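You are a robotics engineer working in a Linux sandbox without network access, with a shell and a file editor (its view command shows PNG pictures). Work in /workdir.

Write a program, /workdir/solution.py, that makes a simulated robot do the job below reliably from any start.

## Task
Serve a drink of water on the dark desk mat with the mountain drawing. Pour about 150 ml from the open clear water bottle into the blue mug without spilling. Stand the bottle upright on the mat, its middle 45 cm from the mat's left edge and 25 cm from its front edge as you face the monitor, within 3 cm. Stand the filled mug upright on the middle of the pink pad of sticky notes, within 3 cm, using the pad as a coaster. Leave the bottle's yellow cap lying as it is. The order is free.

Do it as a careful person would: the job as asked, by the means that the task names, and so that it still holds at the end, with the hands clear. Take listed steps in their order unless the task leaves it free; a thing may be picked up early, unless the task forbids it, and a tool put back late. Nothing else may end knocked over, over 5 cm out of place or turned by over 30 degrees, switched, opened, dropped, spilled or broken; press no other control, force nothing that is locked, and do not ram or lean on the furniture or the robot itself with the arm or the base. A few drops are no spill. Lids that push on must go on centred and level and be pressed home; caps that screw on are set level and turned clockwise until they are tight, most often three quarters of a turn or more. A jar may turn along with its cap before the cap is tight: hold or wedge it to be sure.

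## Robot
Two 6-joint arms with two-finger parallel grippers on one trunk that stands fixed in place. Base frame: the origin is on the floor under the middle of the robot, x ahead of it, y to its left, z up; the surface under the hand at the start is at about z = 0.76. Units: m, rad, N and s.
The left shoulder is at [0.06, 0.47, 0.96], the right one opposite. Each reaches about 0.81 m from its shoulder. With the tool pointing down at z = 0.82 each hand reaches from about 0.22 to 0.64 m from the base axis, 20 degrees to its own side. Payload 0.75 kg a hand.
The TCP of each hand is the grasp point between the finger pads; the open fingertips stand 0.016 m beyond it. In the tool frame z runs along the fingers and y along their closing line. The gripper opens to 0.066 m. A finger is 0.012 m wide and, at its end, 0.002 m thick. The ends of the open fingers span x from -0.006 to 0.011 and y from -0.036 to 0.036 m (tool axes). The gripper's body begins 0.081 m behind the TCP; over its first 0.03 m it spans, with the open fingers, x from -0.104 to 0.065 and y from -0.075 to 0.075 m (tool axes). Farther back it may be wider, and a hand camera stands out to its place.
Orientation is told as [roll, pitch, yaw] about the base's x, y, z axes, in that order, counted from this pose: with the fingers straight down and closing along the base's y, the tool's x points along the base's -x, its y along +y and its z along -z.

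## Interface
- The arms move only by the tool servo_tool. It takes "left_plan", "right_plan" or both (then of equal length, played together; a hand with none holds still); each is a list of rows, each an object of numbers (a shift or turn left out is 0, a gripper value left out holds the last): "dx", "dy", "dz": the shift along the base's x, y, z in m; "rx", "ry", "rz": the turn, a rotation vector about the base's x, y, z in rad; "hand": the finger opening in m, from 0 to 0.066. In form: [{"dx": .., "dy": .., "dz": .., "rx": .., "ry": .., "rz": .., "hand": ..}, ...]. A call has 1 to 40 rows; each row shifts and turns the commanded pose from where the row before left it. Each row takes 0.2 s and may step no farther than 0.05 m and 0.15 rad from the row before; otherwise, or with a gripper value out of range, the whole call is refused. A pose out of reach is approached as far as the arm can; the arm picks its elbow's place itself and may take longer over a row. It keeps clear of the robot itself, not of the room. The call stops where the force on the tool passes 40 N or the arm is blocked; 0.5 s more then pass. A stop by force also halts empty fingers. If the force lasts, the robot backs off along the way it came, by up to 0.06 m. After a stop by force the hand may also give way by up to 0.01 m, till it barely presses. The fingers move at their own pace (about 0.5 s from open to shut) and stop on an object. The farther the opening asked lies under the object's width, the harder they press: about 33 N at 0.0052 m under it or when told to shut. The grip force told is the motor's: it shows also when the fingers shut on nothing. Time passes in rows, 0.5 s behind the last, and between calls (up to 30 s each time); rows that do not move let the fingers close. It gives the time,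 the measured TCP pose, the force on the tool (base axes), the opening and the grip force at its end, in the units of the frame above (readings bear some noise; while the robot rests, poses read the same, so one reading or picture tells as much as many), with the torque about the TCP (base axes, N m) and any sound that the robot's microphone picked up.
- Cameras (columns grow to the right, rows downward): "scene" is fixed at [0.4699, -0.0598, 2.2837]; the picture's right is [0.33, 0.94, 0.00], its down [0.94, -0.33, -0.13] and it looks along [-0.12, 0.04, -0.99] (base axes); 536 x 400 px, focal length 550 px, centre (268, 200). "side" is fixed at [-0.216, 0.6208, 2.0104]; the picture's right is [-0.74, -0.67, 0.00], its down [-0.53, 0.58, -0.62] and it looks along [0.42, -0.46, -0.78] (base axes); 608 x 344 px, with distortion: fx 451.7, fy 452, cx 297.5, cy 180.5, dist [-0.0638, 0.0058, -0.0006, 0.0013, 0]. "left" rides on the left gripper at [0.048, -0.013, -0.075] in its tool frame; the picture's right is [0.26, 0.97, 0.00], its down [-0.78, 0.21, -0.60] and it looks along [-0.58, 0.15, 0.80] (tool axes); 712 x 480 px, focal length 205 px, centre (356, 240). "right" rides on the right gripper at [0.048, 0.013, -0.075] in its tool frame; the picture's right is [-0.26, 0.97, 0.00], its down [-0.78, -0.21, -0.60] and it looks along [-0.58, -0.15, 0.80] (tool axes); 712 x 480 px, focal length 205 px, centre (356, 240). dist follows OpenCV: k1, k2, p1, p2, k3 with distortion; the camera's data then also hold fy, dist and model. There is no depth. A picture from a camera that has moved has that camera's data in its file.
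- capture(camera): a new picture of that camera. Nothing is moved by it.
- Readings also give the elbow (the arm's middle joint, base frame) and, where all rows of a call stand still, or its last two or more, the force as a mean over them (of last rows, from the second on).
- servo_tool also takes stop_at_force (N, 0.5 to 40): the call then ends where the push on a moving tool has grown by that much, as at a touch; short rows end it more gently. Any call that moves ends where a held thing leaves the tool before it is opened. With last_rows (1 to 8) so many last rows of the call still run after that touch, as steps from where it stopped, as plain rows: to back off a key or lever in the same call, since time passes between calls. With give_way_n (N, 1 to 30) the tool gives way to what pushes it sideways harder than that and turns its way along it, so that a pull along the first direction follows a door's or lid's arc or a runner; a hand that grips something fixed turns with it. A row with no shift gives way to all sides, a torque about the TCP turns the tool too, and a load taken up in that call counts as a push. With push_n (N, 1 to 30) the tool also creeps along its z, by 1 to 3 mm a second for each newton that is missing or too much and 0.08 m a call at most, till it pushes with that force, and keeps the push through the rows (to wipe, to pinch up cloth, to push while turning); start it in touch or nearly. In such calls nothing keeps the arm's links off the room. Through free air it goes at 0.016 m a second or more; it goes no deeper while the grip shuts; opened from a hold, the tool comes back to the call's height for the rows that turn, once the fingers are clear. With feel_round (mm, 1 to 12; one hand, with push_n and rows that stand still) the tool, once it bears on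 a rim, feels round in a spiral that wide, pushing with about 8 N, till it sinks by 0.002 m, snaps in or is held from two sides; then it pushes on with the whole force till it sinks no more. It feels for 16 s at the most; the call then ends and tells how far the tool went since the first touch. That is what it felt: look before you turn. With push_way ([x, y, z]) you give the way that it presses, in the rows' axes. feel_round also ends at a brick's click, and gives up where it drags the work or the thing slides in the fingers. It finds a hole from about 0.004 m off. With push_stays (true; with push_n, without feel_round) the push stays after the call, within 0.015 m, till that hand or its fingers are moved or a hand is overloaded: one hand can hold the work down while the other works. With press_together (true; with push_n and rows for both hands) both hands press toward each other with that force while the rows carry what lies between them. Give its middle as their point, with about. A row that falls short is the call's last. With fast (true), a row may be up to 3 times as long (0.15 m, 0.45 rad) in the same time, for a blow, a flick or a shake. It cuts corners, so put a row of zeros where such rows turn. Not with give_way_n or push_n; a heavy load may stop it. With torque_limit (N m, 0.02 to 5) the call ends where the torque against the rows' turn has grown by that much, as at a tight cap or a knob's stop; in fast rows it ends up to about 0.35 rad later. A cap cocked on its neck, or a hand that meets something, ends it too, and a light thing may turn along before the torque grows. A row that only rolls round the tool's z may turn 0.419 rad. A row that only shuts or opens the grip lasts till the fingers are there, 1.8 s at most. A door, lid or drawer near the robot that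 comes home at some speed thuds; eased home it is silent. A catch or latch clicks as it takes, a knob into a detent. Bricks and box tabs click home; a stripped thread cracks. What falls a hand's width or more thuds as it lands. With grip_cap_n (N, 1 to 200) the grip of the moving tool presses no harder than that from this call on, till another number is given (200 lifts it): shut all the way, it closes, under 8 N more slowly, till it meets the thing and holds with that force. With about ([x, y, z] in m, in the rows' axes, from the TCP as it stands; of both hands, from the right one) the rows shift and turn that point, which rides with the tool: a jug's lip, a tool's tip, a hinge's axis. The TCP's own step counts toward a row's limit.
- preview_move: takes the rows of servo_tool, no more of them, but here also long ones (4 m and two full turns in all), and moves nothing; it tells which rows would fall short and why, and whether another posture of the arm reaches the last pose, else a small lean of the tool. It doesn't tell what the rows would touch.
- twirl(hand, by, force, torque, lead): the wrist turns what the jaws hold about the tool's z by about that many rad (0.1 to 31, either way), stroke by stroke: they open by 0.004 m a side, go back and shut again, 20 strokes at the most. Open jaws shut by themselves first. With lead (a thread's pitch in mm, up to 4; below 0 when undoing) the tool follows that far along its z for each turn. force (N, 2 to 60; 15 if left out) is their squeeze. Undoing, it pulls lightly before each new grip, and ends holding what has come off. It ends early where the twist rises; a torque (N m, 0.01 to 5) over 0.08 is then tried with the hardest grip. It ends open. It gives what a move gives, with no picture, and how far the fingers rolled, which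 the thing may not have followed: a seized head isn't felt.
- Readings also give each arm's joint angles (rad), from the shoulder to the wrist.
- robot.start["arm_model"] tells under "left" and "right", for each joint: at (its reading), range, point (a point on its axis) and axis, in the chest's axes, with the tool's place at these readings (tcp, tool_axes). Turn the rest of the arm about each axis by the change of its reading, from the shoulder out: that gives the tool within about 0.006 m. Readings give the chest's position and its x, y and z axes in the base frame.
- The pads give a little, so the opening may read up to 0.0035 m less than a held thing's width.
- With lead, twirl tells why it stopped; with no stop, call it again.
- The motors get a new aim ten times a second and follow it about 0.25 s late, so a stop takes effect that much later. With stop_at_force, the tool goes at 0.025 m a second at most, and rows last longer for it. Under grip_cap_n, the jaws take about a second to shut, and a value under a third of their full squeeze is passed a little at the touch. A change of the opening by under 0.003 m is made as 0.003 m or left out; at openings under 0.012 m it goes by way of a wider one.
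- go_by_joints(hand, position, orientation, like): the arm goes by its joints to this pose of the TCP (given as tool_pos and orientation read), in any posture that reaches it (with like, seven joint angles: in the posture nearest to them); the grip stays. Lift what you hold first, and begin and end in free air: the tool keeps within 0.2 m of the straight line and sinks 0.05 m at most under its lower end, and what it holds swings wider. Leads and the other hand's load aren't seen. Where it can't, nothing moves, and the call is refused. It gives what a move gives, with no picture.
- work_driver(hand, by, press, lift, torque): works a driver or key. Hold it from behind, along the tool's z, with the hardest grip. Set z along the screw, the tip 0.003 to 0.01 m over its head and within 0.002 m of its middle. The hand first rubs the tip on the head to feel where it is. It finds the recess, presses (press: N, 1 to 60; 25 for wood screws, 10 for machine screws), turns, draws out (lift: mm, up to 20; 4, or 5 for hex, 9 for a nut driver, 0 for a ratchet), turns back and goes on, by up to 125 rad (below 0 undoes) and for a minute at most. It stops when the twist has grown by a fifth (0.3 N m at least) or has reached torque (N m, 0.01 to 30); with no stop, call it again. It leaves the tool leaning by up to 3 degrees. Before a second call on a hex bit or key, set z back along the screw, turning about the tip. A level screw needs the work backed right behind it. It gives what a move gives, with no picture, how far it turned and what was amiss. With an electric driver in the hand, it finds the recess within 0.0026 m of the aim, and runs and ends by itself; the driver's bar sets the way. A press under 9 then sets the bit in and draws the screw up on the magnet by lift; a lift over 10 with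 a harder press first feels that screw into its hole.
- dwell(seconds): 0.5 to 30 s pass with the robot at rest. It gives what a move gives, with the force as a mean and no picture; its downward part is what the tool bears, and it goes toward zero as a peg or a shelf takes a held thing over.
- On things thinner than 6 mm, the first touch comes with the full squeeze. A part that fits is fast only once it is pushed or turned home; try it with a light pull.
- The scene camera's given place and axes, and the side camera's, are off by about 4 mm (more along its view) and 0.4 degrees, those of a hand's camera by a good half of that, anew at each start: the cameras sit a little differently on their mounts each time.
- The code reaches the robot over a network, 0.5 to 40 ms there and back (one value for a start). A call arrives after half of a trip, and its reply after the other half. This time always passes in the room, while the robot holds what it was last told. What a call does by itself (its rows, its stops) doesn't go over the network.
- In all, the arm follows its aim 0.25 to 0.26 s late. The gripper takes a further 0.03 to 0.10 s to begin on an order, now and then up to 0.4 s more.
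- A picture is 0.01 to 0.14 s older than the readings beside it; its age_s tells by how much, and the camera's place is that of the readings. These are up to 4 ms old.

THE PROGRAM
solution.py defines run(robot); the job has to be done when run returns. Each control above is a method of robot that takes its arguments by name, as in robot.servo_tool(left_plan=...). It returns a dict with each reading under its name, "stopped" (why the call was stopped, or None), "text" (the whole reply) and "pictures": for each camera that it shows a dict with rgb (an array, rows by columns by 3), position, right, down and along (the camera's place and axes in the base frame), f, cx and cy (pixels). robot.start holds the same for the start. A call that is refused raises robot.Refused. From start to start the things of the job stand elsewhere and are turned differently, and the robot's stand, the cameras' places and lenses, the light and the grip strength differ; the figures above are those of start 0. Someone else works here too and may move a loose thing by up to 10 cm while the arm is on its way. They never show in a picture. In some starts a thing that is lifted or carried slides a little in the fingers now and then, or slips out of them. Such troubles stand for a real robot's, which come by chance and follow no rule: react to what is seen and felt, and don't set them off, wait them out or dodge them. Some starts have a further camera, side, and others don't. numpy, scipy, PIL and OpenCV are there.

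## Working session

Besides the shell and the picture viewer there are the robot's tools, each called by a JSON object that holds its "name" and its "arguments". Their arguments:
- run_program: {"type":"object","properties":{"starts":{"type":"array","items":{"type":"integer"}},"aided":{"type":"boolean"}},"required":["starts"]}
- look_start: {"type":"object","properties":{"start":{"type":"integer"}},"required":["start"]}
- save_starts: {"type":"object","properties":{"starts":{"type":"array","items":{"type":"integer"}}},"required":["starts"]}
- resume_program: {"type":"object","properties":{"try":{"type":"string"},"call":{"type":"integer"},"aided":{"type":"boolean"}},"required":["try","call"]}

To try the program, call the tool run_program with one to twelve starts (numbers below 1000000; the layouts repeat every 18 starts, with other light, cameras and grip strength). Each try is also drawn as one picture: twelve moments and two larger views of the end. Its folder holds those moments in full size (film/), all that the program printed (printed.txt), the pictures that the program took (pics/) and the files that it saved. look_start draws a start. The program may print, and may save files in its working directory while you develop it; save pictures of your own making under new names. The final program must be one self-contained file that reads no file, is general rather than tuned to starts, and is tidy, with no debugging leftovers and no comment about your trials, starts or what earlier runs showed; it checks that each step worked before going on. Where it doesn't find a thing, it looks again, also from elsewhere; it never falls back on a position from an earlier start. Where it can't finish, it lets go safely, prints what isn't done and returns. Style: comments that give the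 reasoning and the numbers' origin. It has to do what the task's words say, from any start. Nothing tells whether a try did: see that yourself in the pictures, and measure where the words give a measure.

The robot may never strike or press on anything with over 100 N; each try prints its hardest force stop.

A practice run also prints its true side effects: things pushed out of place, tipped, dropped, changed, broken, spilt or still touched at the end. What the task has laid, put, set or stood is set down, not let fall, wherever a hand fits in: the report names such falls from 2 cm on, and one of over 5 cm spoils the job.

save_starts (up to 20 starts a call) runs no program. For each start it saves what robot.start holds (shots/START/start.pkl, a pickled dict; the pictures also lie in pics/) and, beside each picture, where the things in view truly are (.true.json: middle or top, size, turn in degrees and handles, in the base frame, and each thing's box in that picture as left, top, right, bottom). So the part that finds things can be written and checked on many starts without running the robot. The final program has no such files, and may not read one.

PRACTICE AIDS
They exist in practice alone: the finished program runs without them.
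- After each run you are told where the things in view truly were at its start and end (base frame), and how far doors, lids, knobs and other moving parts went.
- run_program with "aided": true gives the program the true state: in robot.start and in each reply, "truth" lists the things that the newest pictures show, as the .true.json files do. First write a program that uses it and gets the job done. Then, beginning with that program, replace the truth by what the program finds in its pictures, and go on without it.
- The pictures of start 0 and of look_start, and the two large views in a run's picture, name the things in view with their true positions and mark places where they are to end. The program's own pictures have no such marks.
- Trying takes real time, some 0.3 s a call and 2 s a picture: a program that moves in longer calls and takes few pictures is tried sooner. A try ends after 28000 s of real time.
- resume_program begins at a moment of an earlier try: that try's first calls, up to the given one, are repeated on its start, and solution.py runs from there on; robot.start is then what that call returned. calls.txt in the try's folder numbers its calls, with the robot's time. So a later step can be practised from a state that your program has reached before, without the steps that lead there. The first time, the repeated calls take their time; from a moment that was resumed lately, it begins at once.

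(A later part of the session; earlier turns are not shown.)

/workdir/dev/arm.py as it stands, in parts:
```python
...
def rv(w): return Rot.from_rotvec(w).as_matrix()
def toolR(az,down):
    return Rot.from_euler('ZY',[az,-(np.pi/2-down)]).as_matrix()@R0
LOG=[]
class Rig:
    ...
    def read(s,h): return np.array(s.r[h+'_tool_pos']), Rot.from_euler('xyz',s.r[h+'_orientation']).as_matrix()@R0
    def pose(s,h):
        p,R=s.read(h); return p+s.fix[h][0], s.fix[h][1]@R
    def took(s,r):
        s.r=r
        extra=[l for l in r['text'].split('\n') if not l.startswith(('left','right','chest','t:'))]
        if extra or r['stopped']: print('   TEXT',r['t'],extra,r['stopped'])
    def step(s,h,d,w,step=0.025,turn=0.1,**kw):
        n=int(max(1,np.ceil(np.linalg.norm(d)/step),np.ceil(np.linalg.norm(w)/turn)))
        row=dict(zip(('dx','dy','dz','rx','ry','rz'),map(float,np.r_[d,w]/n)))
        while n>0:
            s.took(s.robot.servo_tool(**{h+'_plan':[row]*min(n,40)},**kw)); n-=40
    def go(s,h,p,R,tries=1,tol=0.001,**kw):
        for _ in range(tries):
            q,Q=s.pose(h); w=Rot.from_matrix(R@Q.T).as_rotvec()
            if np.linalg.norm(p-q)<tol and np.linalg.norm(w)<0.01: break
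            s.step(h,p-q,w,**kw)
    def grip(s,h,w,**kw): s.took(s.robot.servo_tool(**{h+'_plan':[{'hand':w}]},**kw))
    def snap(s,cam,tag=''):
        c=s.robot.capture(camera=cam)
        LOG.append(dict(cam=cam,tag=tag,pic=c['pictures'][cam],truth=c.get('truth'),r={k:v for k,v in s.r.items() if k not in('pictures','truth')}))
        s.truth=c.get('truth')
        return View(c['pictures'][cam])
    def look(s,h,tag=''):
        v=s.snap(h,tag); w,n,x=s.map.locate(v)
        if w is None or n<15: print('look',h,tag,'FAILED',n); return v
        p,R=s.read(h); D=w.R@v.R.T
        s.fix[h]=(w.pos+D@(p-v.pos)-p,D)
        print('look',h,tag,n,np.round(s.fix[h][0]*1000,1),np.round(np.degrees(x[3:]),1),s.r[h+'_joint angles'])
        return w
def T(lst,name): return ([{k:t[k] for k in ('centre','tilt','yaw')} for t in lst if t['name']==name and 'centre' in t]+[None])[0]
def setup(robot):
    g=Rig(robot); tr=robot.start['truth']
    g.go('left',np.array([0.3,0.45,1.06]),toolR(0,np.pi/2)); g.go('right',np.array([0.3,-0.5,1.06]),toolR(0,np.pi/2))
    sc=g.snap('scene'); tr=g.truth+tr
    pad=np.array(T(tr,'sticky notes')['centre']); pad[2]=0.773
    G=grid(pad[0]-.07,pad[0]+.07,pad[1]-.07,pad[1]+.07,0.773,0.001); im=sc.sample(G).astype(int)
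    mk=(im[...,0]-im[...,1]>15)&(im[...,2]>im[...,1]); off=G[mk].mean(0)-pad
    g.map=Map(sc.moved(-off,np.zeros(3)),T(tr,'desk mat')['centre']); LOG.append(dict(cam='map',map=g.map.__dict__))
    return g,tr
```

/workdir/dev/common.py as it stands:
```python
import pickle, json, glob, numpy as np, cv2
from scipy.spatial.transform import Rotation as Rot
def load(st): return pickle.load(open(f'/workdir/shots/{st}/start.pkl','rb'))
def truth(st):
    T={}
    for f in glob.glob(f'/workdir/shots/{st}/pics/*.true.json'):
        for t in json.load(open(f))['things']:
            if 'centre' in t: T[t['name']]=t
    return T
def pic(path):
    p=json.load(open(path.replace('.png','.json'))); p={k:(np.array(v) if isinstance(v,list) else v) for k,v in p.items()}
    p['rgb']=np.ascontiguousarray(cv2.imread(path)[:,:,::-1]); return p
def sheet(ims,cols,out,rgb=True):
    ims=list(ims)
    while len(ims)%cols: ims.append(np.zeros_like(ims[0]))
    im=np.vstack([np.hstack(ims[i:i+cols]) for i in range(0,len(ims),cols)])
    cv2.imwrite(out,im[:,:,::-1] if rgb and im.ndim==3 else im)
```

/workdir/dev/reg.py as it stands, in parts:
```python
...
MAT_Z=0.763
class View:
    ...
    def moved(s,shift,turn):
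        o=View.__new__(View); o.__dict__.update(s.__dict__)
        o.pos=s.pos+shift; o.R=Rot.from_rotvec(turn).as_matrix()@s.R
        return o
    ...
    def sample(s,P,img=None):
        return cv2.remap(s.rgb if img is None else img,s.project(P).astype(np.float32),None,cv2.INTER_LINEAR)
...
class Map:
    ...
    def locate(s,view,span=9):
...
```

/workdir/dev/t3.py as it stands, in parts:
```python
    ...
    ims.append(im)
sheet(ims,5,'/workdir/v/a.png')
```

```bash
cd /workdir/dev; cat > show.py <<'E'
from common import *
import sys
L=pickle.load(open(sys.argv[1]+'/log.pkl','rb'))
want=[w.split(':') for w in sys.argv[2:]]
ims=[]
for c,tag in want:
    e=[e for e in L if e['cam']==c and e['tag']==tag][-1]
    im=e['pic']['rgb']; im=im[::-1,::-1] if c in('left','right') else im
    im=cv2.resize(np.ascontiguousarray(im),(534,360),interpolation=cv2.INTER_AREA); cv2.putText(im,c+tag,(5,20),0,.7,(255,255,0),2); ims.append(im)
sheet(ims,3,'/workdir/v/a.png')
E
python3 show.py ../runs/004_start5 right:back0.03 right:back0 right:lift left:empty right:th0 right:th60 left:th70 left:th86b side:
```

```text
(no output)
```

View /workdir/v/a.png

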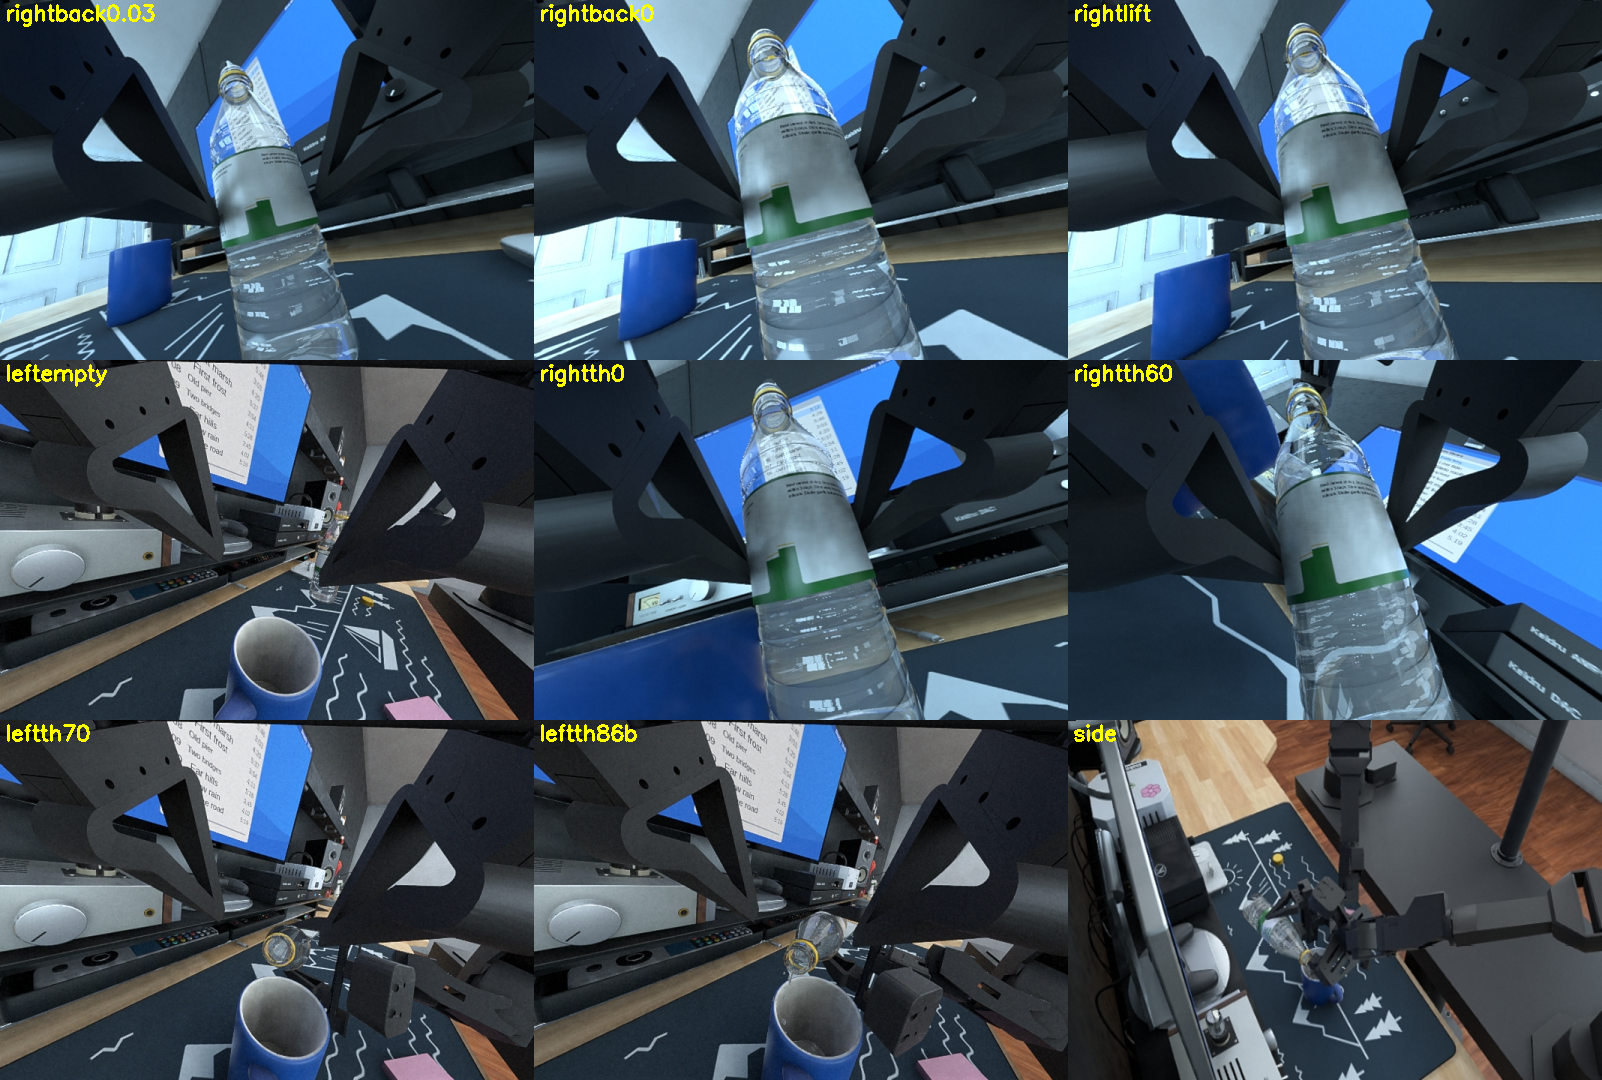

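```bash
cd /workdir/dev; cat > t4.py <<'E'
from common import *
L=pickle.load(open('../runs/004_start5/log.pkl','rb'))
ims=[]
for tag in ('th72b','th76b','th78b','th80b','th82b','th84','th84b','th86','th86b','back60','back30','back0'):
    e=[e for e in L if e['cam']=='left' and e['tag']==tag][-1]
    im=np.ascontiguousarray(e['pic']['rgb'][::-1,::-1][270:480,295:465])
    im=cv2.resize(im,None,fx=2.4,fy=2.4,interpolation=cv2.INTER_CUBIC); cv2.putText(im,tag,(5,20),0,.7,(255,255,0),2); ims.append(im)
sheet(ims,4,'/workdir/v/a.png')
E
python3 t4.py
```

```text
(no output)
```

View /workdir/v/a.png

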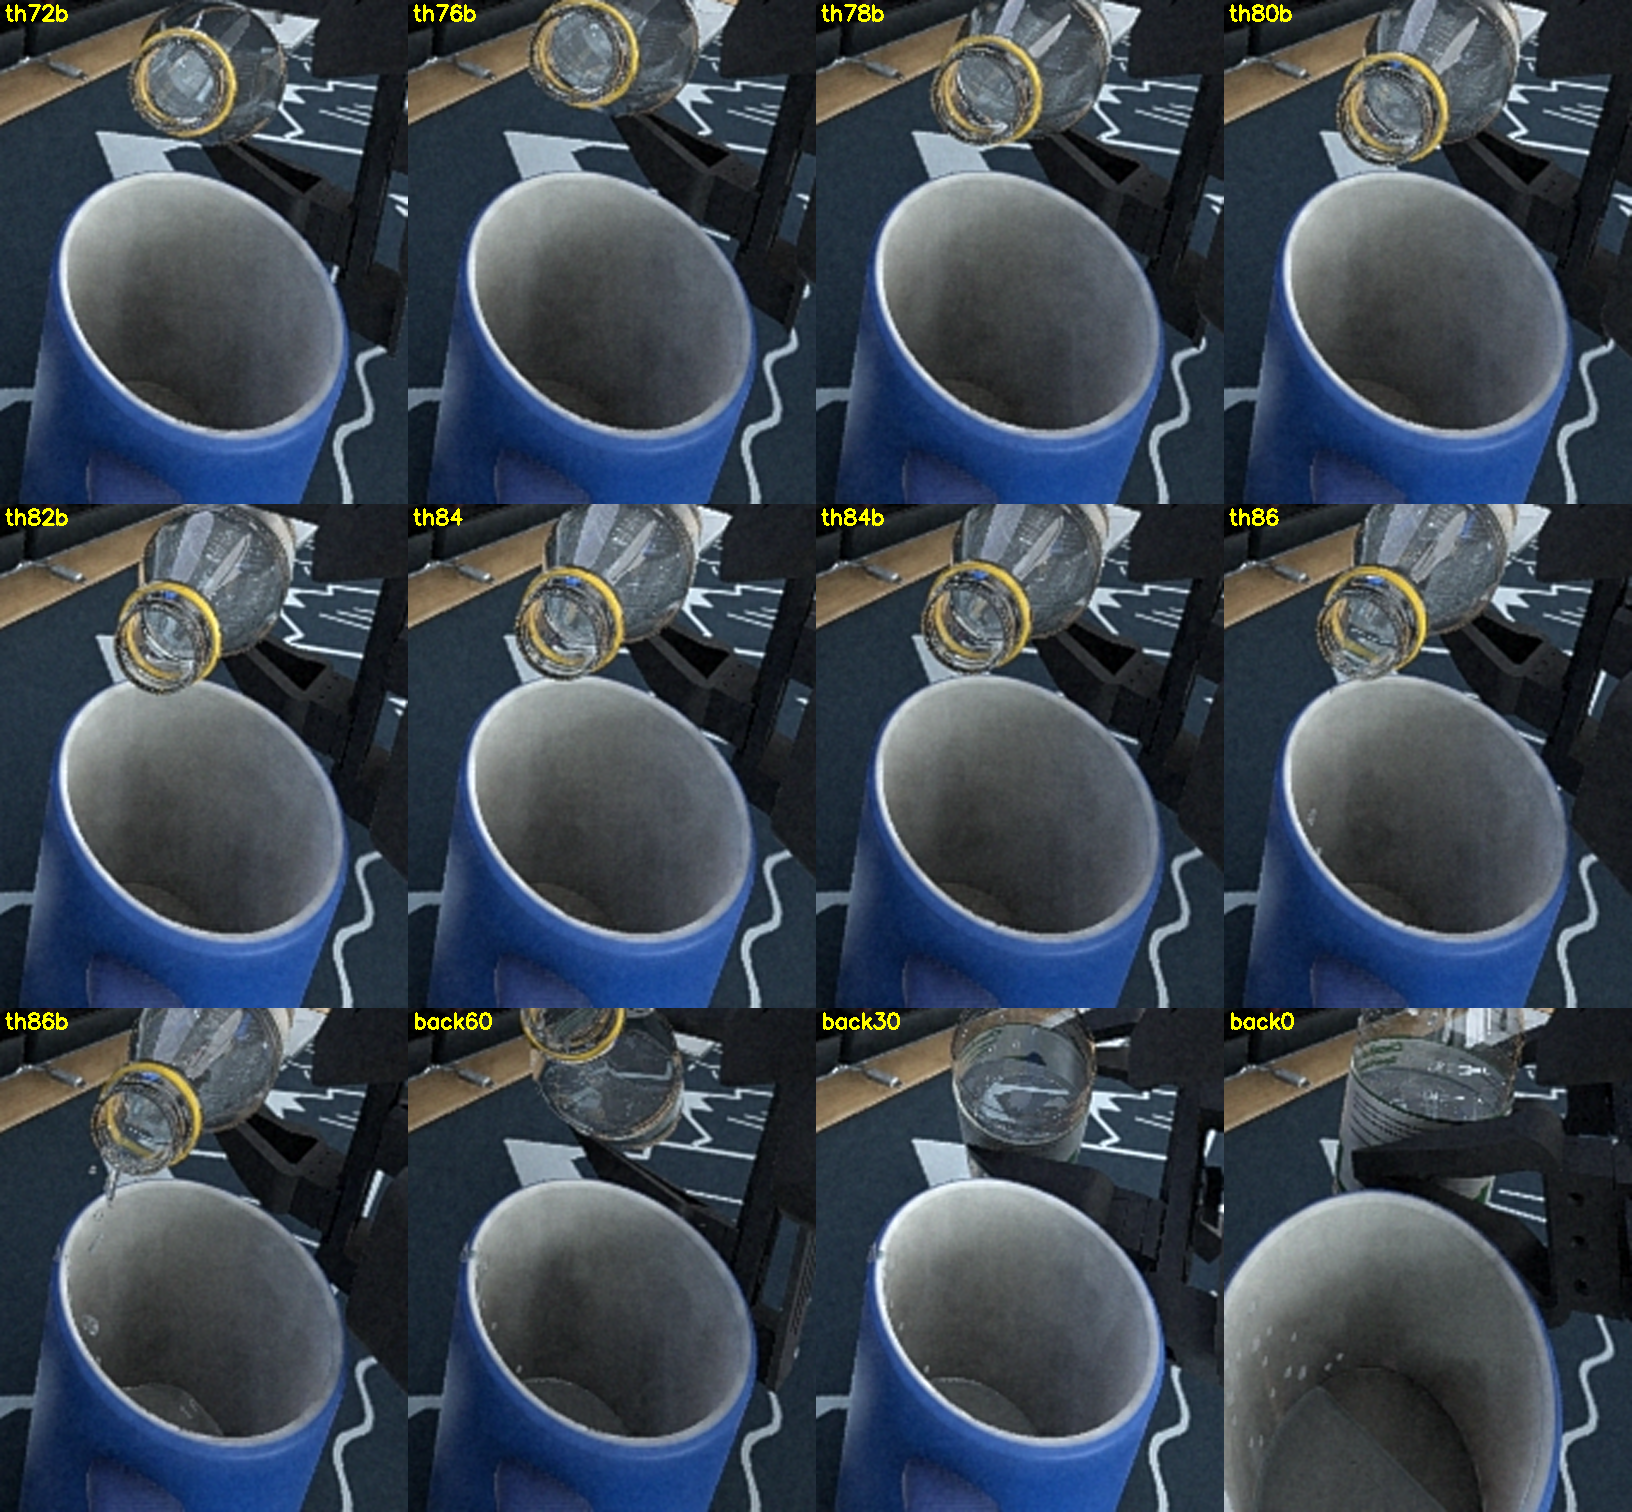

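```bash
cd /workdir/dev; cat > t5.py <<'E'
from common import *
from reg import *
R0=np.diag([-1.,1,-1])
L=pickle.load(open('../runs/004_start5/log.pkl','rb'))
m=Map.__new__(Map); m.__dict__.update([e for e in L if e['cam']=='map'][0]['map'])
def get(c,tag): return [e for e in L if e['cam']==c and e.get('tag')==tag][-1]
# the hand's own picture, laid out on planes of the tool frame
e=get('right','back0.06'); v=View(e['pic']); r=e['r']
p=np.array(r['right_tool_pos']); R=Rot.from_euler('xyz',r['right_orientation']).as_matrix()@R0
print('cam in tool',R.T@(v.pos-p)); print(R.T@v.R)
e=get('left','th86b'); v=View(e['pic']); w,n,x=m.locate(v); print(n,x)
r=e['r']; p=np.array(r['right_tool_pos'])+[0.0024,-0.0076,-0.0003]; R=Rot.from_rotvec(np.radians([2.5,2.8,.3])).as_matrix()@Rot.from_euler('xyz',r['right_orientation']).as_matrix()@R0
ims=[]
for x0 in (0.0,-0.015,-0.08):
    Z,Y=np.meshgrid(np.arange(0.03,-0.17,-0.0004),np.arange(-0.1,0.1,0.0004),indexing='ij')
    im=w.sample(p+np.stack([0*Z+x0,Y,Z],-1)@R.T); im=(255*(im/255.)**0.55).astype(np.uint8)
    im[::50,::3]=(255,0,0); im[::3,::50]=(255,0,0); im[75,:]=(0,255,0); im[:,250]=(0,255,0)
    ims.append(im[:500,:500])
P='/workdir/runs/002_start0/'
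L2=pickle.load(open(P+'log.pkl','rb'))
sc=View(L2[-2]['pictures']['scene']); sc=sc.moved(np.array([0.0044,0.0099,0]),np.zeros(3))
p=np.array([0.4365,-0.1488,0.8793])+[0.009,-0.004,0.006]; R=Rot.from_rotvec(np.radians([1.2,-2.6,1])).as_matrix()@Rot.from_euler('xyz',[0,-1.222,0.958]).as_matrix()@R0
Z,Y=np.meshgrid(np.arange(0.03,-0.37,-0.0008),np.arange(-0.2,0.2,0.0008),indexing='ij')
im=sc.sample(p+np.stack([0*Z,Y,Z],-1)@R.T); im=(255*(im/255.)**0.55).astype(np.uint8)
im[13::25,::4]=(255,0,0); im[::4,::25]=(255,0,0); im[38,:]=(0,255,0); im[:,250]=(0,255,0); ims.append(im[:500,:500])
sc=View(L2[0]['pictures']['scene']); sc=sc.moved(np.array([0.0044,0.0099,0]),np.zeros(3))
X,Y=np.meshgrid(np.arange(0.4,-0.6,-0.002),np.arange(0.3,-0.7,-0.002),indexing='ij')
im=sc.sample(np.stack([X,Y,0*X+0.833],-1)); im=(255*(im/255.)**0.55).astype(np.uint8); im[::50,::4]=(255,0,0); im[::4,::50]=(255,0,0);ims.append(im[:500,:500])
e=get('right','back0.06'); im=e['pic']['rgb'][::-1,::-1]; im=(255*(im/255.)**0.5).astype(np.uint8); ims.append(cv2.copyMakeBorder(im[:,100:600],0,20,0,0,0))
sheet(ims,3,'/workdir/v/a.png')
E
python3 t5.py
```

```text
cam in tool [ 0.04868795  0.01299246 -0.07469464]
[[-2.54825241e-01 -7.76393259e-01 -5.76435255e-01]
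 [ 9.66986857e-01 -2.04156410e-01 -1.52501079e-01]
 [ 7.17857232e-04 -5.96266440e-01  8.02786284e-01]]
51 [-0.00056072  0.00293925 -0.00038703  0.02445864  0.00805943 -0.02220981]
```

View /workdir/v/a.png

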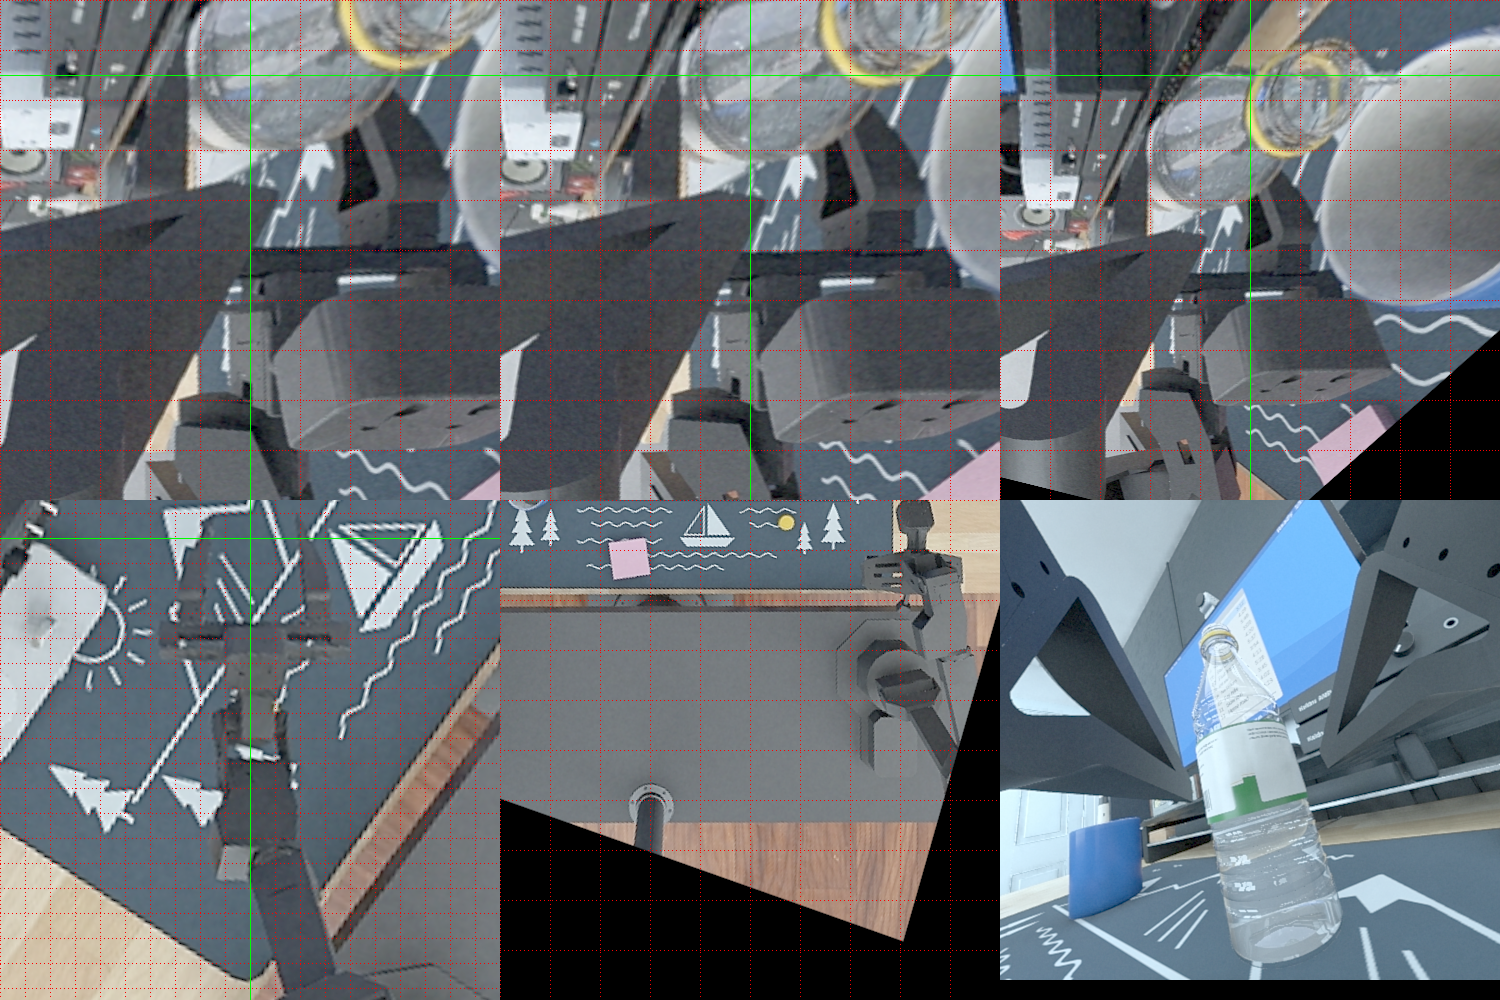

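```bash
cd /workdir/dev; cat > t6.py <<'E'
from common import *
ims=[]
for st in (0,2,4,7,9,11,13,16):
    s=load(st)
    im=s['pictures']['right']['rgb'][150:400,200:530]; im=(255*(im/255.)**0.6).astype(np.uint8)
    im=cv2.resize(im,None,fx=1.2,fy=1.2,interpolation=cv2.INTER_CUBIC); ims.append(im)
sheet(ims,4,'/workdir/v/a.png')
E
python3 t6.py
```

```text
(no output)
```

View /workdir/v/a.png

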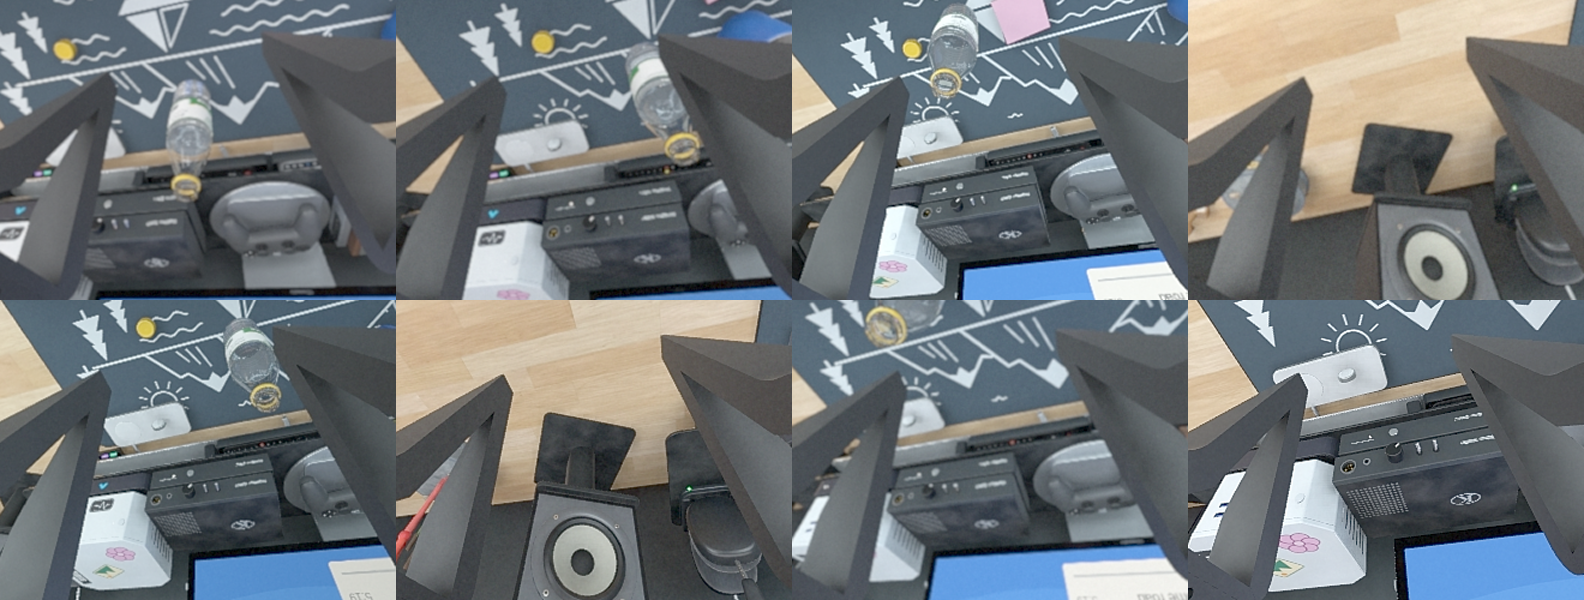

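```bash
cd /workdir/dev; python3 - <<'E'
s=open('arm.py').read()
s=s.replace("LOG=[]","LOG=[]; OUT=open('out.txt','w')\ndef print(*a): OUT.write(' '.join(str(x) for x in a)+'\\n'); OUT.flush()")
s=s.replace("not l.startswith(('left','right','chest','t:'))","not l.startswith(('left','right','chest','t:','stops so'))")
s=s.replace("[0.3,0.45,1.06]","[0.24,0.55,1.06]").replace("[0.3,-0.5,1.06]","[0.24,-0.55,1.06]")
s=s.replace("        s.r=r\n","        s.r=r; LOG.append(dict(cam='move',cmd=getattr(s,'last',None),r={k:v for k,v in r.items() if k not in('pictures','truth')})); s.last=None\n")
s=s.replace("        while n>0:\n","        while n>0:\n            s.last=(h,d,w,n)\n")
open('arm.py','w').write(s)
E
cat > e3.py <<'E'
def run(robot):
    try: main(robot)
    finally: pickle.dump(LOG,open('log.pkl','wb'))
def main(robot):
    g,tr=setup(robot); Z=np.zeros(3)
    g.look('left','park'); g.look('right','park')
    b=np.array(T(tr,'water bottle')['centre']); b[2]=MAT_Z
    m=np.array(T(tr,'mug')['centre']); m[2]=MAT_Z
    pad=np.array(T(tr,'sticky notes')['centre']); pad[2]=0.773
    # mug by its rim, tool leaning
    R=toolR(np.radians(-45),np.radians(62)); P=m+UP*0.085-R[:,1]*0.0365
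    g.go('left',P+UP*0.09,R); g.look('left','overmug'); g.grip('left',0.03)
    g.go('left',P+UP*0.04,R,tries=3); g.look('left','overmug2')
    g.go('left',P,R,tries=3,step=0.01); g.look('left','inmug'); print(T(g.truth,'mug'))
    g.grip('left',0.0); print(g.r['left_gripper_width'],g.r['left_finger_force']); g.look('left','gripmug'); print(T(g.truth,'mug'))
    g.go('left',P+UP*0.035,R,tries=2,step=0.008); g.look('left','liftmug'); print(T(g.truth,'mug'),g.r['left_gripper_width'],g.r['left_finger_force'])
    R=toolR(np.radians(-60),np.radians(62)); P=pad+UP*0.085-R[:,1]*0.0365
    g.go('left',P+UP*0.025,R,step=0.015); g.look('left','overpad'); g.go('left',P+UP*0.012,R,tries=3); print(T(g.truth,'mug'))
    for i in range(9):
        g.step('left',-UP*0.003,Z); print('down',g.pose('left')[0]-P,g.r['left_contact_force'])
    g.look('left','set'); print(T(g.truth,'mug'))
    g.grip('left',0.03); print('open',g.pose('left')[0]-P); g.step('left',UP*0.07,Z,step=0.01); g.grip('left',0.066); g.look('left','released'); print(T(g.truth,'mug'))
    m=np.array(T(g.truth,'mug')['centre']); m[2]=0.773
    view=toolR(np.radians(-60),np.radians(50))[:,2]; RL=toolR(np.radians(-60),np.radians(60))
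    pl=m+UP*0.095-0.18*view-RL@[0.048,-0.013,-0.075]
    g.go('left',pl,RL,tries=2); g.look('left','empty')
    az=np.arctan2(b[1]+0.47,b[0]-0.06)+0.15; R=toolR(az,np.radians(17)); a=np.array([np.cos(az),np.sin(az),0])
    G=b+UP*0.09+a*0.005
    p=G-0.14*a+UP*0.06
    g.took(robot.go_by_joints(hand='right',position=[0.33,-0.42,1.04],orientation=list(Rot.from_matrix(R@R0.T).as_euler('xyz')),like=[0.5,0,0,2.2,0,-0.7,0]))
    g.go('right',p,R); g.look('right','far')
    for back,up in ((0.09,0.01),(0.05,0),(0.03,0),(0.015,0),(0,0)):
        g.go('right',G-back*a+up*UP,R,tries=3,step=0.01)
        g.look('right',f'back{back}'); q,Q=g.pose('right'); print('   err',(q-(G-back*a+up*UP))*1000,T(g.truth,'water bottle'))
    g.grip('right',0.0); print(g.r['right_gripper_width'],g.r['right_finger_force'])
    g.look('right','shut'); print(T(g.truth,'water bottle'))
    g.go('right',G+UP*0.035,R,tries=2,step=0.008); g.look('right','lift'); print(T(g.truth,'water bottle'))
    az=np.radians(58); a=np.array([np.cos(az),np.sin(az),0]); t=np.cross(UP,a); R=toolR(az,np.radians(17))
    def at(th,h,off):
        Rt=rv(-a*np.radians(th)); lip=m+UP*(0.095+h)-t*off
        return lip-Rt@(UP*0.123+t*0.012-a*0.005),Rt@R
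    H=m-t*0.145+a*0.005; H[2]=MAT_Z+0.125
    g.go('right',H,R,tries=2,step=0.015); g.look('right','H0'); g.snap('left','H0')
    g.go('right',H,rv(-a*np.radians(62))@R,turn=0.06); g.look('right','H62'); g.snap('left','H62'); print(T(g.truth,'water bottle'))
    g.go('right',*at(68,0.035,0.012),tries=3,step=0.01,turn=0.03); g.look('right','H68'); g.snap('left','H68'); print(T(g.truth,'water bottle'))
    prev=at(68,0.035,0.012)
    for th in range(71,93,3):
        new=at(th,max(0.02,0.035-(th-68)*0.0015),0.012)
        g.step('right',new[0]-prev[0],Rot.from_matrix(new[1]@prev[1].T).as_rotvec(),turn=0.02); prev=new
        g.snap('left',f'th{th}'); print(th,g.r['t'],T(g.truth,'water bottle'),(g.pose('right')[0]-new[0])*1000,np.degrees(Rot.from_matrix(g.pose('right')[1]@new[1].T).as_rotvec()))
        if th>=77:
          for k in 'bc':
            g.took(robot.dwell(seconds=2.5)); g.snap('left',f'th{th}{k}')
    g.snap('scene','pour'); g.snap('side','pour'); g.snap('right','pour')
    g.go('right',*at(68,0.04,0.012),turn=0.08); g.snap('left','after68')
    g.go('right',H,rv(-a*np.radians(62))@R); g.go('right',H,R,turn=0.08); g.snap('left','after0'); g.look('right','up')
    goal=np.array([0.461,-0.055,MAT_Z]); G=goal+UP*0.09+a*0.005
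    g.go('right',G+UP*0.025,R,step=0.015); g.look('right','overgoal'); g.go('right',G+UP*0.012,R,tries=3); print(T(g.truth,'water bottle'))
    for i in range(9):
        g.step('right',-UP*0.003,Z); print('down',g.pose('right')[0]-G,g.r['right_contact_force'])
    g.look('right','set'); print(T(g.truth,'water bottle'))
    g.grip('right',0.066); print('open',g.pose('right')[0]-G); g.look('right','open'); print(T(g.truth,'water bottle'))
    g.step('right',-a*0.08,Z,step=0.008); g.look('right','away'); print(T(g.truth,'water bottle')); g.snap('left','end'); g.snap('scene','end')
E
cat reg.py arm.py e3.py > ../solution.py
```

```text
(no output)
```

{"name": "run_program", "arguments": {"starts": [0], "aided": true}}

```text
start 0: the program ran to its end; ended at 158 s after 153 calls; force stops 0; side effects: none; picture: runs/005_start0/film.png
truly, at the start (base frame, m): water bottle middle [0.477, -0.094, 0.87], turned -170.0 degrees; mug middle [0.422, 0.262, 0.811], turned 90.0 degrees; desk mat top [0.37, -0.04, 0.763], turned -90.0 degrees; sticky notes middle [0.276, 0.046, 0.768], turned -82.0 degrees; amplifier volume knob middle [0.591, 0.232, 0.902], turned to 0.0 degrees (shut 0.0, open 270.0); desk mat middle [0.411, -0.054, 0.762], turned -90.0 degrees; amplifier valve middle [0.67, 0.196, 0.966], turned -90.0 degrees; valve amplifier middle [0.677, 0.258, 0.906], turned -90.0 degrees; lid middle [0.35, -0.28, 0.77], turned -90.0 degrees; remote control middle [0.628, 0.144, 0.826], turned -90.0 degrees; headphone level knob middle [0.584, -0.266, 0.942], turned to 0.0 degrees (shut 0.0, open 270.0); portable drive middle [0.682, 0.129, 0.895], turned -90.0 degrees; wooden lid middle [0.64, 0.375, 0.837], turned -90.0 degrees; organiser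 tray middle [0.646, 0.144, 0.825], turned -90.0 degrees; wooden card box middle [0.64, 0.375, 0.824], turned -90.0 degrees; remote control middle [0.628, -0.104, 0.826], turned -90.0 degrees
truly, at the end (base frame, m): water bottle middle [0.462, -0.056, 0.87], turned -177.0 degrees; mug middle [0.283, 0.039, 0.821], turned 77.0 degrees; desk mat top [0.37, -0.04, 0.763], turned -90.0 degrees; sticky notes middle [0.277, 0.046, 0.768], turned -81.0 degrees; desk mat middle [0.411, -0.054, 0.762], turned -90.0 degrees; lid middle [0.35, -0.28, 0.77], turned -90.0 degrees; remote control middle [0.628, -0.104, 0.826], turned -90.0 degrees; organiser tray middle [0.646, -0.096, 0.825], turned -90.0 degrees; usb plug middle [0.631, -0.058, 0.763], turned -76.0 degrees; watch puck middle [0.545, -0.326, 0.793], turned to 0.0 degrees (shut 0.0, open 88.0); headphone level knob middle [0.584, -0.266, 0.942], turned to 0.0 degrees (shut 0.0, open 270.0); audio converter middle [0.671, -0.233, 0.897], turned -90.0 degrees; wireless charger middle [0.569, -0.362, 0.77], turned -89.0 degrees; headphone amplifier middle [0.67, -0.236, 0.94], turned -90.0 degrees; monitor middle [0.708, 0.008, 0.879], turned -91.0 degrees; game controller middle [0.695, 0.008, 0.918], turned -84.0 degrees
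truly, parts that move: amplifier volume knob turns from 0 (shut) to 270 (open) degrees: 0 at the start, 0 to 0 on the way, 0 at the end; headphone level knob turns from 0 (shut) to 270 (open) degrees: 0 at the start, 0 to 0 on the way, 0 at the end; monitor screen turns from 0 (shut) to 14 (open) degrees: -0 at the start, -0 to -0 on the way, -0 at the end; computer power button slides from 0 (shut) to 2 (open) mm: -0 at the start, -0 to -0 on the way, -0 at the end; screen standby button slides from 0 (shut) to 2 (open) mm: -0 at the start, -0 to -0 on the way, -0 at the end; watch puck turns from 0 (shut) to 88 (open) degrees: 0 at the start, 0 to 0 on the way, 0 at the end; previous track key slides from 0 (shut) to 3 (open) mm: -0 at the start, -0 to -0 on the way, -0 at the end; play key slides from 0 (shut) to 3 (open) mm: -0 at the start, -0 to -0 on the way, -0 at the end
```

```bash
cd /workdir; cat runs/005_start0/out.txt | sed "s/'centre': //; s/'//g" | cut -c1-170
```

```text
look left park 58 [-6.6 12.   2.6] [ 5.7 -0.9  0.2] [-0.438, -0.531, 0.0, 2.053, 0.014, 1.625, -0.438]
look right park 163 [2.  1.1 8. ] [1.4 1.9 2.1] [-0.435, -0.543, 0.0, 2.042, 0.019, 1.656, -0.438]
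look left overmug 182 [-5.4 -2.8  1.2] [ 1.9 -3.9 -1.4] [0.518, 0.038, 0.0, 2.046, 0.356, 0.663, -0.527]
look left overmug2 140 [-5.5 -6.5  1.4] [ 1.6 -4.  -2.4] [0.51, 0.113, 0.0, 2.135, 0.37, 0.483, -0.518]
look left inmug 97 [-6.3 -6.8  0.8] [ 1.5 -3.9 -2.7] [0.51, 0.202, 0.0, 2.175, 0.456, 0.37, -0.613]
{[0.422, 0.262, 0.811], tilt: 0, yaw: 90.0}
0.0042 32.8
look left gripmug 140 [-6.5 -7.   0.8] [ 1.6 -3.9 -2.7] [0.508, 0.202, 0.0, 2.176, 0.464, 0.365, -0.616]
{[0.418, 0.275, 0.812], tilt: 6, yaw: 112.0}
look left liftmug 182 [-6.  -6.   1.1] [ 1.7 -4.  -2.5] [0.506, 0.126, 0.0, 2.143, 0.367, 0.475, -0.511]
{[0.421, 0.274, 0.834], tilt: 9, yaw: 110.0} 0.0038 32.9
look left overpad 70 [-13.4 -14.6   4.9] [-2.2 -3.4 -2.9] [1.154, 0.244, 0.0, 1.913, -0.059, 0.489, 0.218]
{[0.278, 0.049, 0.853], tilt: 13, yaw: 95.0}
down [ 0.0014 -0.0038  0.0124] [0.4, -1.9, 3.9]
down [ 0.0017 -0.0047  0.011 ] [0.8, -2.7, 6.4]
down [ 0.002  -0.0051  0.0107] [1.8, -3.7, 8.7]
down [ 0.0021 -0.0054  0.0106] [1.2, -3.4, 10.8]
down [ 0.0019 -0.0061  0.01  ] [0.4, -2.2, 13.2]
down [ 0.0022 -0.0075  0.0093] [0.7, -1.7, 14.6]
down [ 0.0026 -0.0088  0.0086] [-1.4, -1.1, 14.6]
down [ 0.0033 -0.0103  0.0076] [0.3, -4.1, 16.9]
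down [ 0.0037 -0.0114  0.0072] [-0.8, -1.6, 18.2]
look left set 48 [-16.2 -16.    4.2] [-2.1 -3.  -3.4] [1.155, 0.335, 0.0, 1.908, -0.087, 0.412, 0.223]
{[0.281, 0.045, 0.822], tilt: 8, yaw: 94.0}
open [ 0.0001 -0.0096 -0.0057]
look left released 118 [-12.  -14.8   4.1] [-1.9 -3.6 -2.8] [1.15, 0.267, 0.0, 1.85, -0.061, 0.62, 0.194]
{[0.282, 0.037, 0.821], tilt: 0, yaw: 76.0}
look left empty 195 [ -7.9 -12.7   4.5] [-1.2 -4.1 -2. ] [1.021, 0.052, 0.0, 1.915, 0.037, 0.716, 0.005]
look right far 108 [ 4.6 -9.5 -4.7] [-2.8 -0.   0.2] [0.569, 0.209, 0.0, 2.545, -0.333, -0.89, 0.103]
look right back0.09 78 [ 5.8 -7.4 -6.6] [-2.7 -0.2  0. ] [0.623, 0.48, 0.0, 2.316, -0.321, -0.969, 0.15]
   err [ 0.3594  3.7883 -6.5969] {[0.477, -0.094, 0.87], tilt: 0, yaw: -170.0}
look right back0.05 55 [ 6.  -7.3 -6.5] [-2.7 -0.  -0.1] [0.651, 0.548, 0.0, 2.178, -0.305, -0.904, 0.159]
   err [-1.0856  1.1555 -1.0275] {[0.477, -0.094, 0.87], tilt: 0, yaw: -170.0}
look right back0.03 47 [ 5.9 -7.2 -6.5] [-2.8 -0.  -0.1] [0.663, 0.581, 0.0, 2.096, -0.293, -0.852, 0.162]
   err [ 0.3347  0.6124 -2.5594] {[0.477, -0.094, 0.87], tilt: 0, yaw: -170.0}
look right back0.015 FAILED 6
   err [-0.4793  1.5156 -0.3594] {[0.477, -0.094, 0.87], tilt: 0, yaw: -170.0}
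look right back0 FAILED 9
   err [ 0.8068  0.4188 -1.0594] {[0.477, -0.094, 0.87], tilt: 0, yaw: -170.0}
0.0552 32.4
look right shut FAILED 6
{[0.477, -0.094, 0.87], tilt: 0, yaw: -170.0}
look right lift FAILED 3
{[0.477, -0.095, 0.904], tilt: 2, yaw: -170.0}
look right H0 32 [ 5.9 -6.6 -7.4] [-2.8 -0.5  0. ] [0.853, 0.503, 0.0, 2.035, -0.243, -0.728, 0.166]
look right H62 76 [ 5.6 -5.9 -7.5] [-2.7  0.4  0.5] [0.949, 0.506, 0.0, 2.047, 0.148, -0.859, -1.14]
{[0.393, -0.031, 0.92], tilt: 60, yaw: -138.0}
look right H68 54 [ 5.2 -4.2 -8.4] [-2.9  0.6  0.4] [1.051, 0.67, 0.0, 2.016, 0.368, -1.077, -1.332]
{[0.377, -0.022, 0.874], tilt: 68, yaw: -139.0}
71 92.0 {[0.376, -0.021, 0.875], tilt: 70, yaw: -136.0} [-1.9478  4.7135 -0.69  ] [0.1175 0.1775 0.4094]
74 93.2 {[0.377, -0.022, 0.875], tilt: 73, yaw: -134.0} [-2.3818  4.7221 -1.7204] [0.4443 0.3371 0.5599]
77 94.4 {[0.377, -0.021, 0.876], tilt: 76, yaw: -131.0} [-3.0333  5.4542 -2.2121] [-0.0207  0.3683  0.8942]
80 101.7 {[0.379, -0.022, 0.876], tilt: 79, yaw: -128.0} [-1.8     5.3083 -5.4476] [-0.0098  0.8081  1.1586]
83 109.0 {[0.38, -0.021, 0.877], tilt: 81, yaw: -126.0} [ -0.7803   5.6834 -10.7093] [0.1793 1.4634 1.1486]
86 116.3 {[0.38, -0.021, 0.881], tilt: 83, yaw: -125.0} [ -0.2734   5.4791 -12.1794] [1.1285 1.9578 1.1965]
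89 123.5 {[0.38, -0.021, 0.887], tilt: 87, yaw: -121.0} [ -0.5793   5.5953 -12.2402] [0.7074 1.8571 1.6655]
92 130.8 {[0.379, -0.021, 0.891], tilt: 90, yaw: -119.0} [ -0.2989   5.1326 -13.074 ] [0.8281 1.9884 1.7419]
look right up FAILED 6
look right overgoal 25 [ 5.8 -8.  -5. ] [-2.9 -0.5 -0.3] [0.719, 0.545, 0.0, 1.93, -0.443, -0.714, 0.305]
{[0.462, -0.061, 0.915], tilt: 4, yaw: -164.0}
down [0.0009 0.0005 0.0092] [-7.4, -7.6, 5.6]
down [0.0012 0.0007 0.0058] [-9.0, -9.6, 5.6]
down [0.001  0.0009 0.0043] [-5.7, -7.2, 6.5]
down [0.0007 0.0011 0.0014] [-7.2, -8.0, 6.9]
down [0.0014 0.0022 0.0011] [-9.0, -9.7, 8.5]
down [0.0016 0.0032 0.0006] [-8.7, -8.1, 8.7]
down [0.0015 0.0036 0.0004] [-9.2, -8.2, 10.9]
down [0.002  0.0041 0.0005] [-10.9, -10.2, 13.5]
down [0.0028 0.0054 0.0007] [-10.2, -9.2, 15.0]
look right set 29 [  3.2 -10.6  -4. ] [-3.3 -0.8 -1. ] [0.726, 0.686, 0.0, 1.874, -0.414, -0.792, 0.26]
{[0.466, -0.049, 0.87], tilt: 1, yaw: -163.0}
open [-0.0005  0.0011 -0.0088]
look right open FAILED 4
{[0.464, -0.051, 0.87], tilt: 0, yaw: -163.0}
look right away 56 [ 7.  -7.7 -6.9] [-2.7 -0.5 -0.1] [0.661, 0.62, 0.0, 2.175, -0.433, -0.977, 0.188]
{[0.462, -0.056, 0.87], tilt: 0, yaw: -177.0}
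```

```bash
cd /workdir/dev; cat > t4.py <<'E'
from common import *
L=pickle.load(open('../runs/005_start0/log.pkl','rb'))
ims=[]
for tag in ('H68','th80c','th83c','th86','th86b','th86c','th89','th89b','th89c','th92b','th92c','after0'):
    e=[e for e in L if e['cam']=='left' and e['tag']==tag][-1]
    im=np.ascontiguousarray(e['pic']['rgb'][::-1,::-1][240:430,290:460])
    im=cv2.resize(im,None,fx=2.3,fy=2.3,interpolation=cv2.INTER_CUBIC); cv2.putText(im,tag,(5,20),0,.7,(255,255,0),2); ims.append(im)
sheet(ims,4,'/workdir/v/a.png')
E
python3 t4.py
```

```text
(no output)
```

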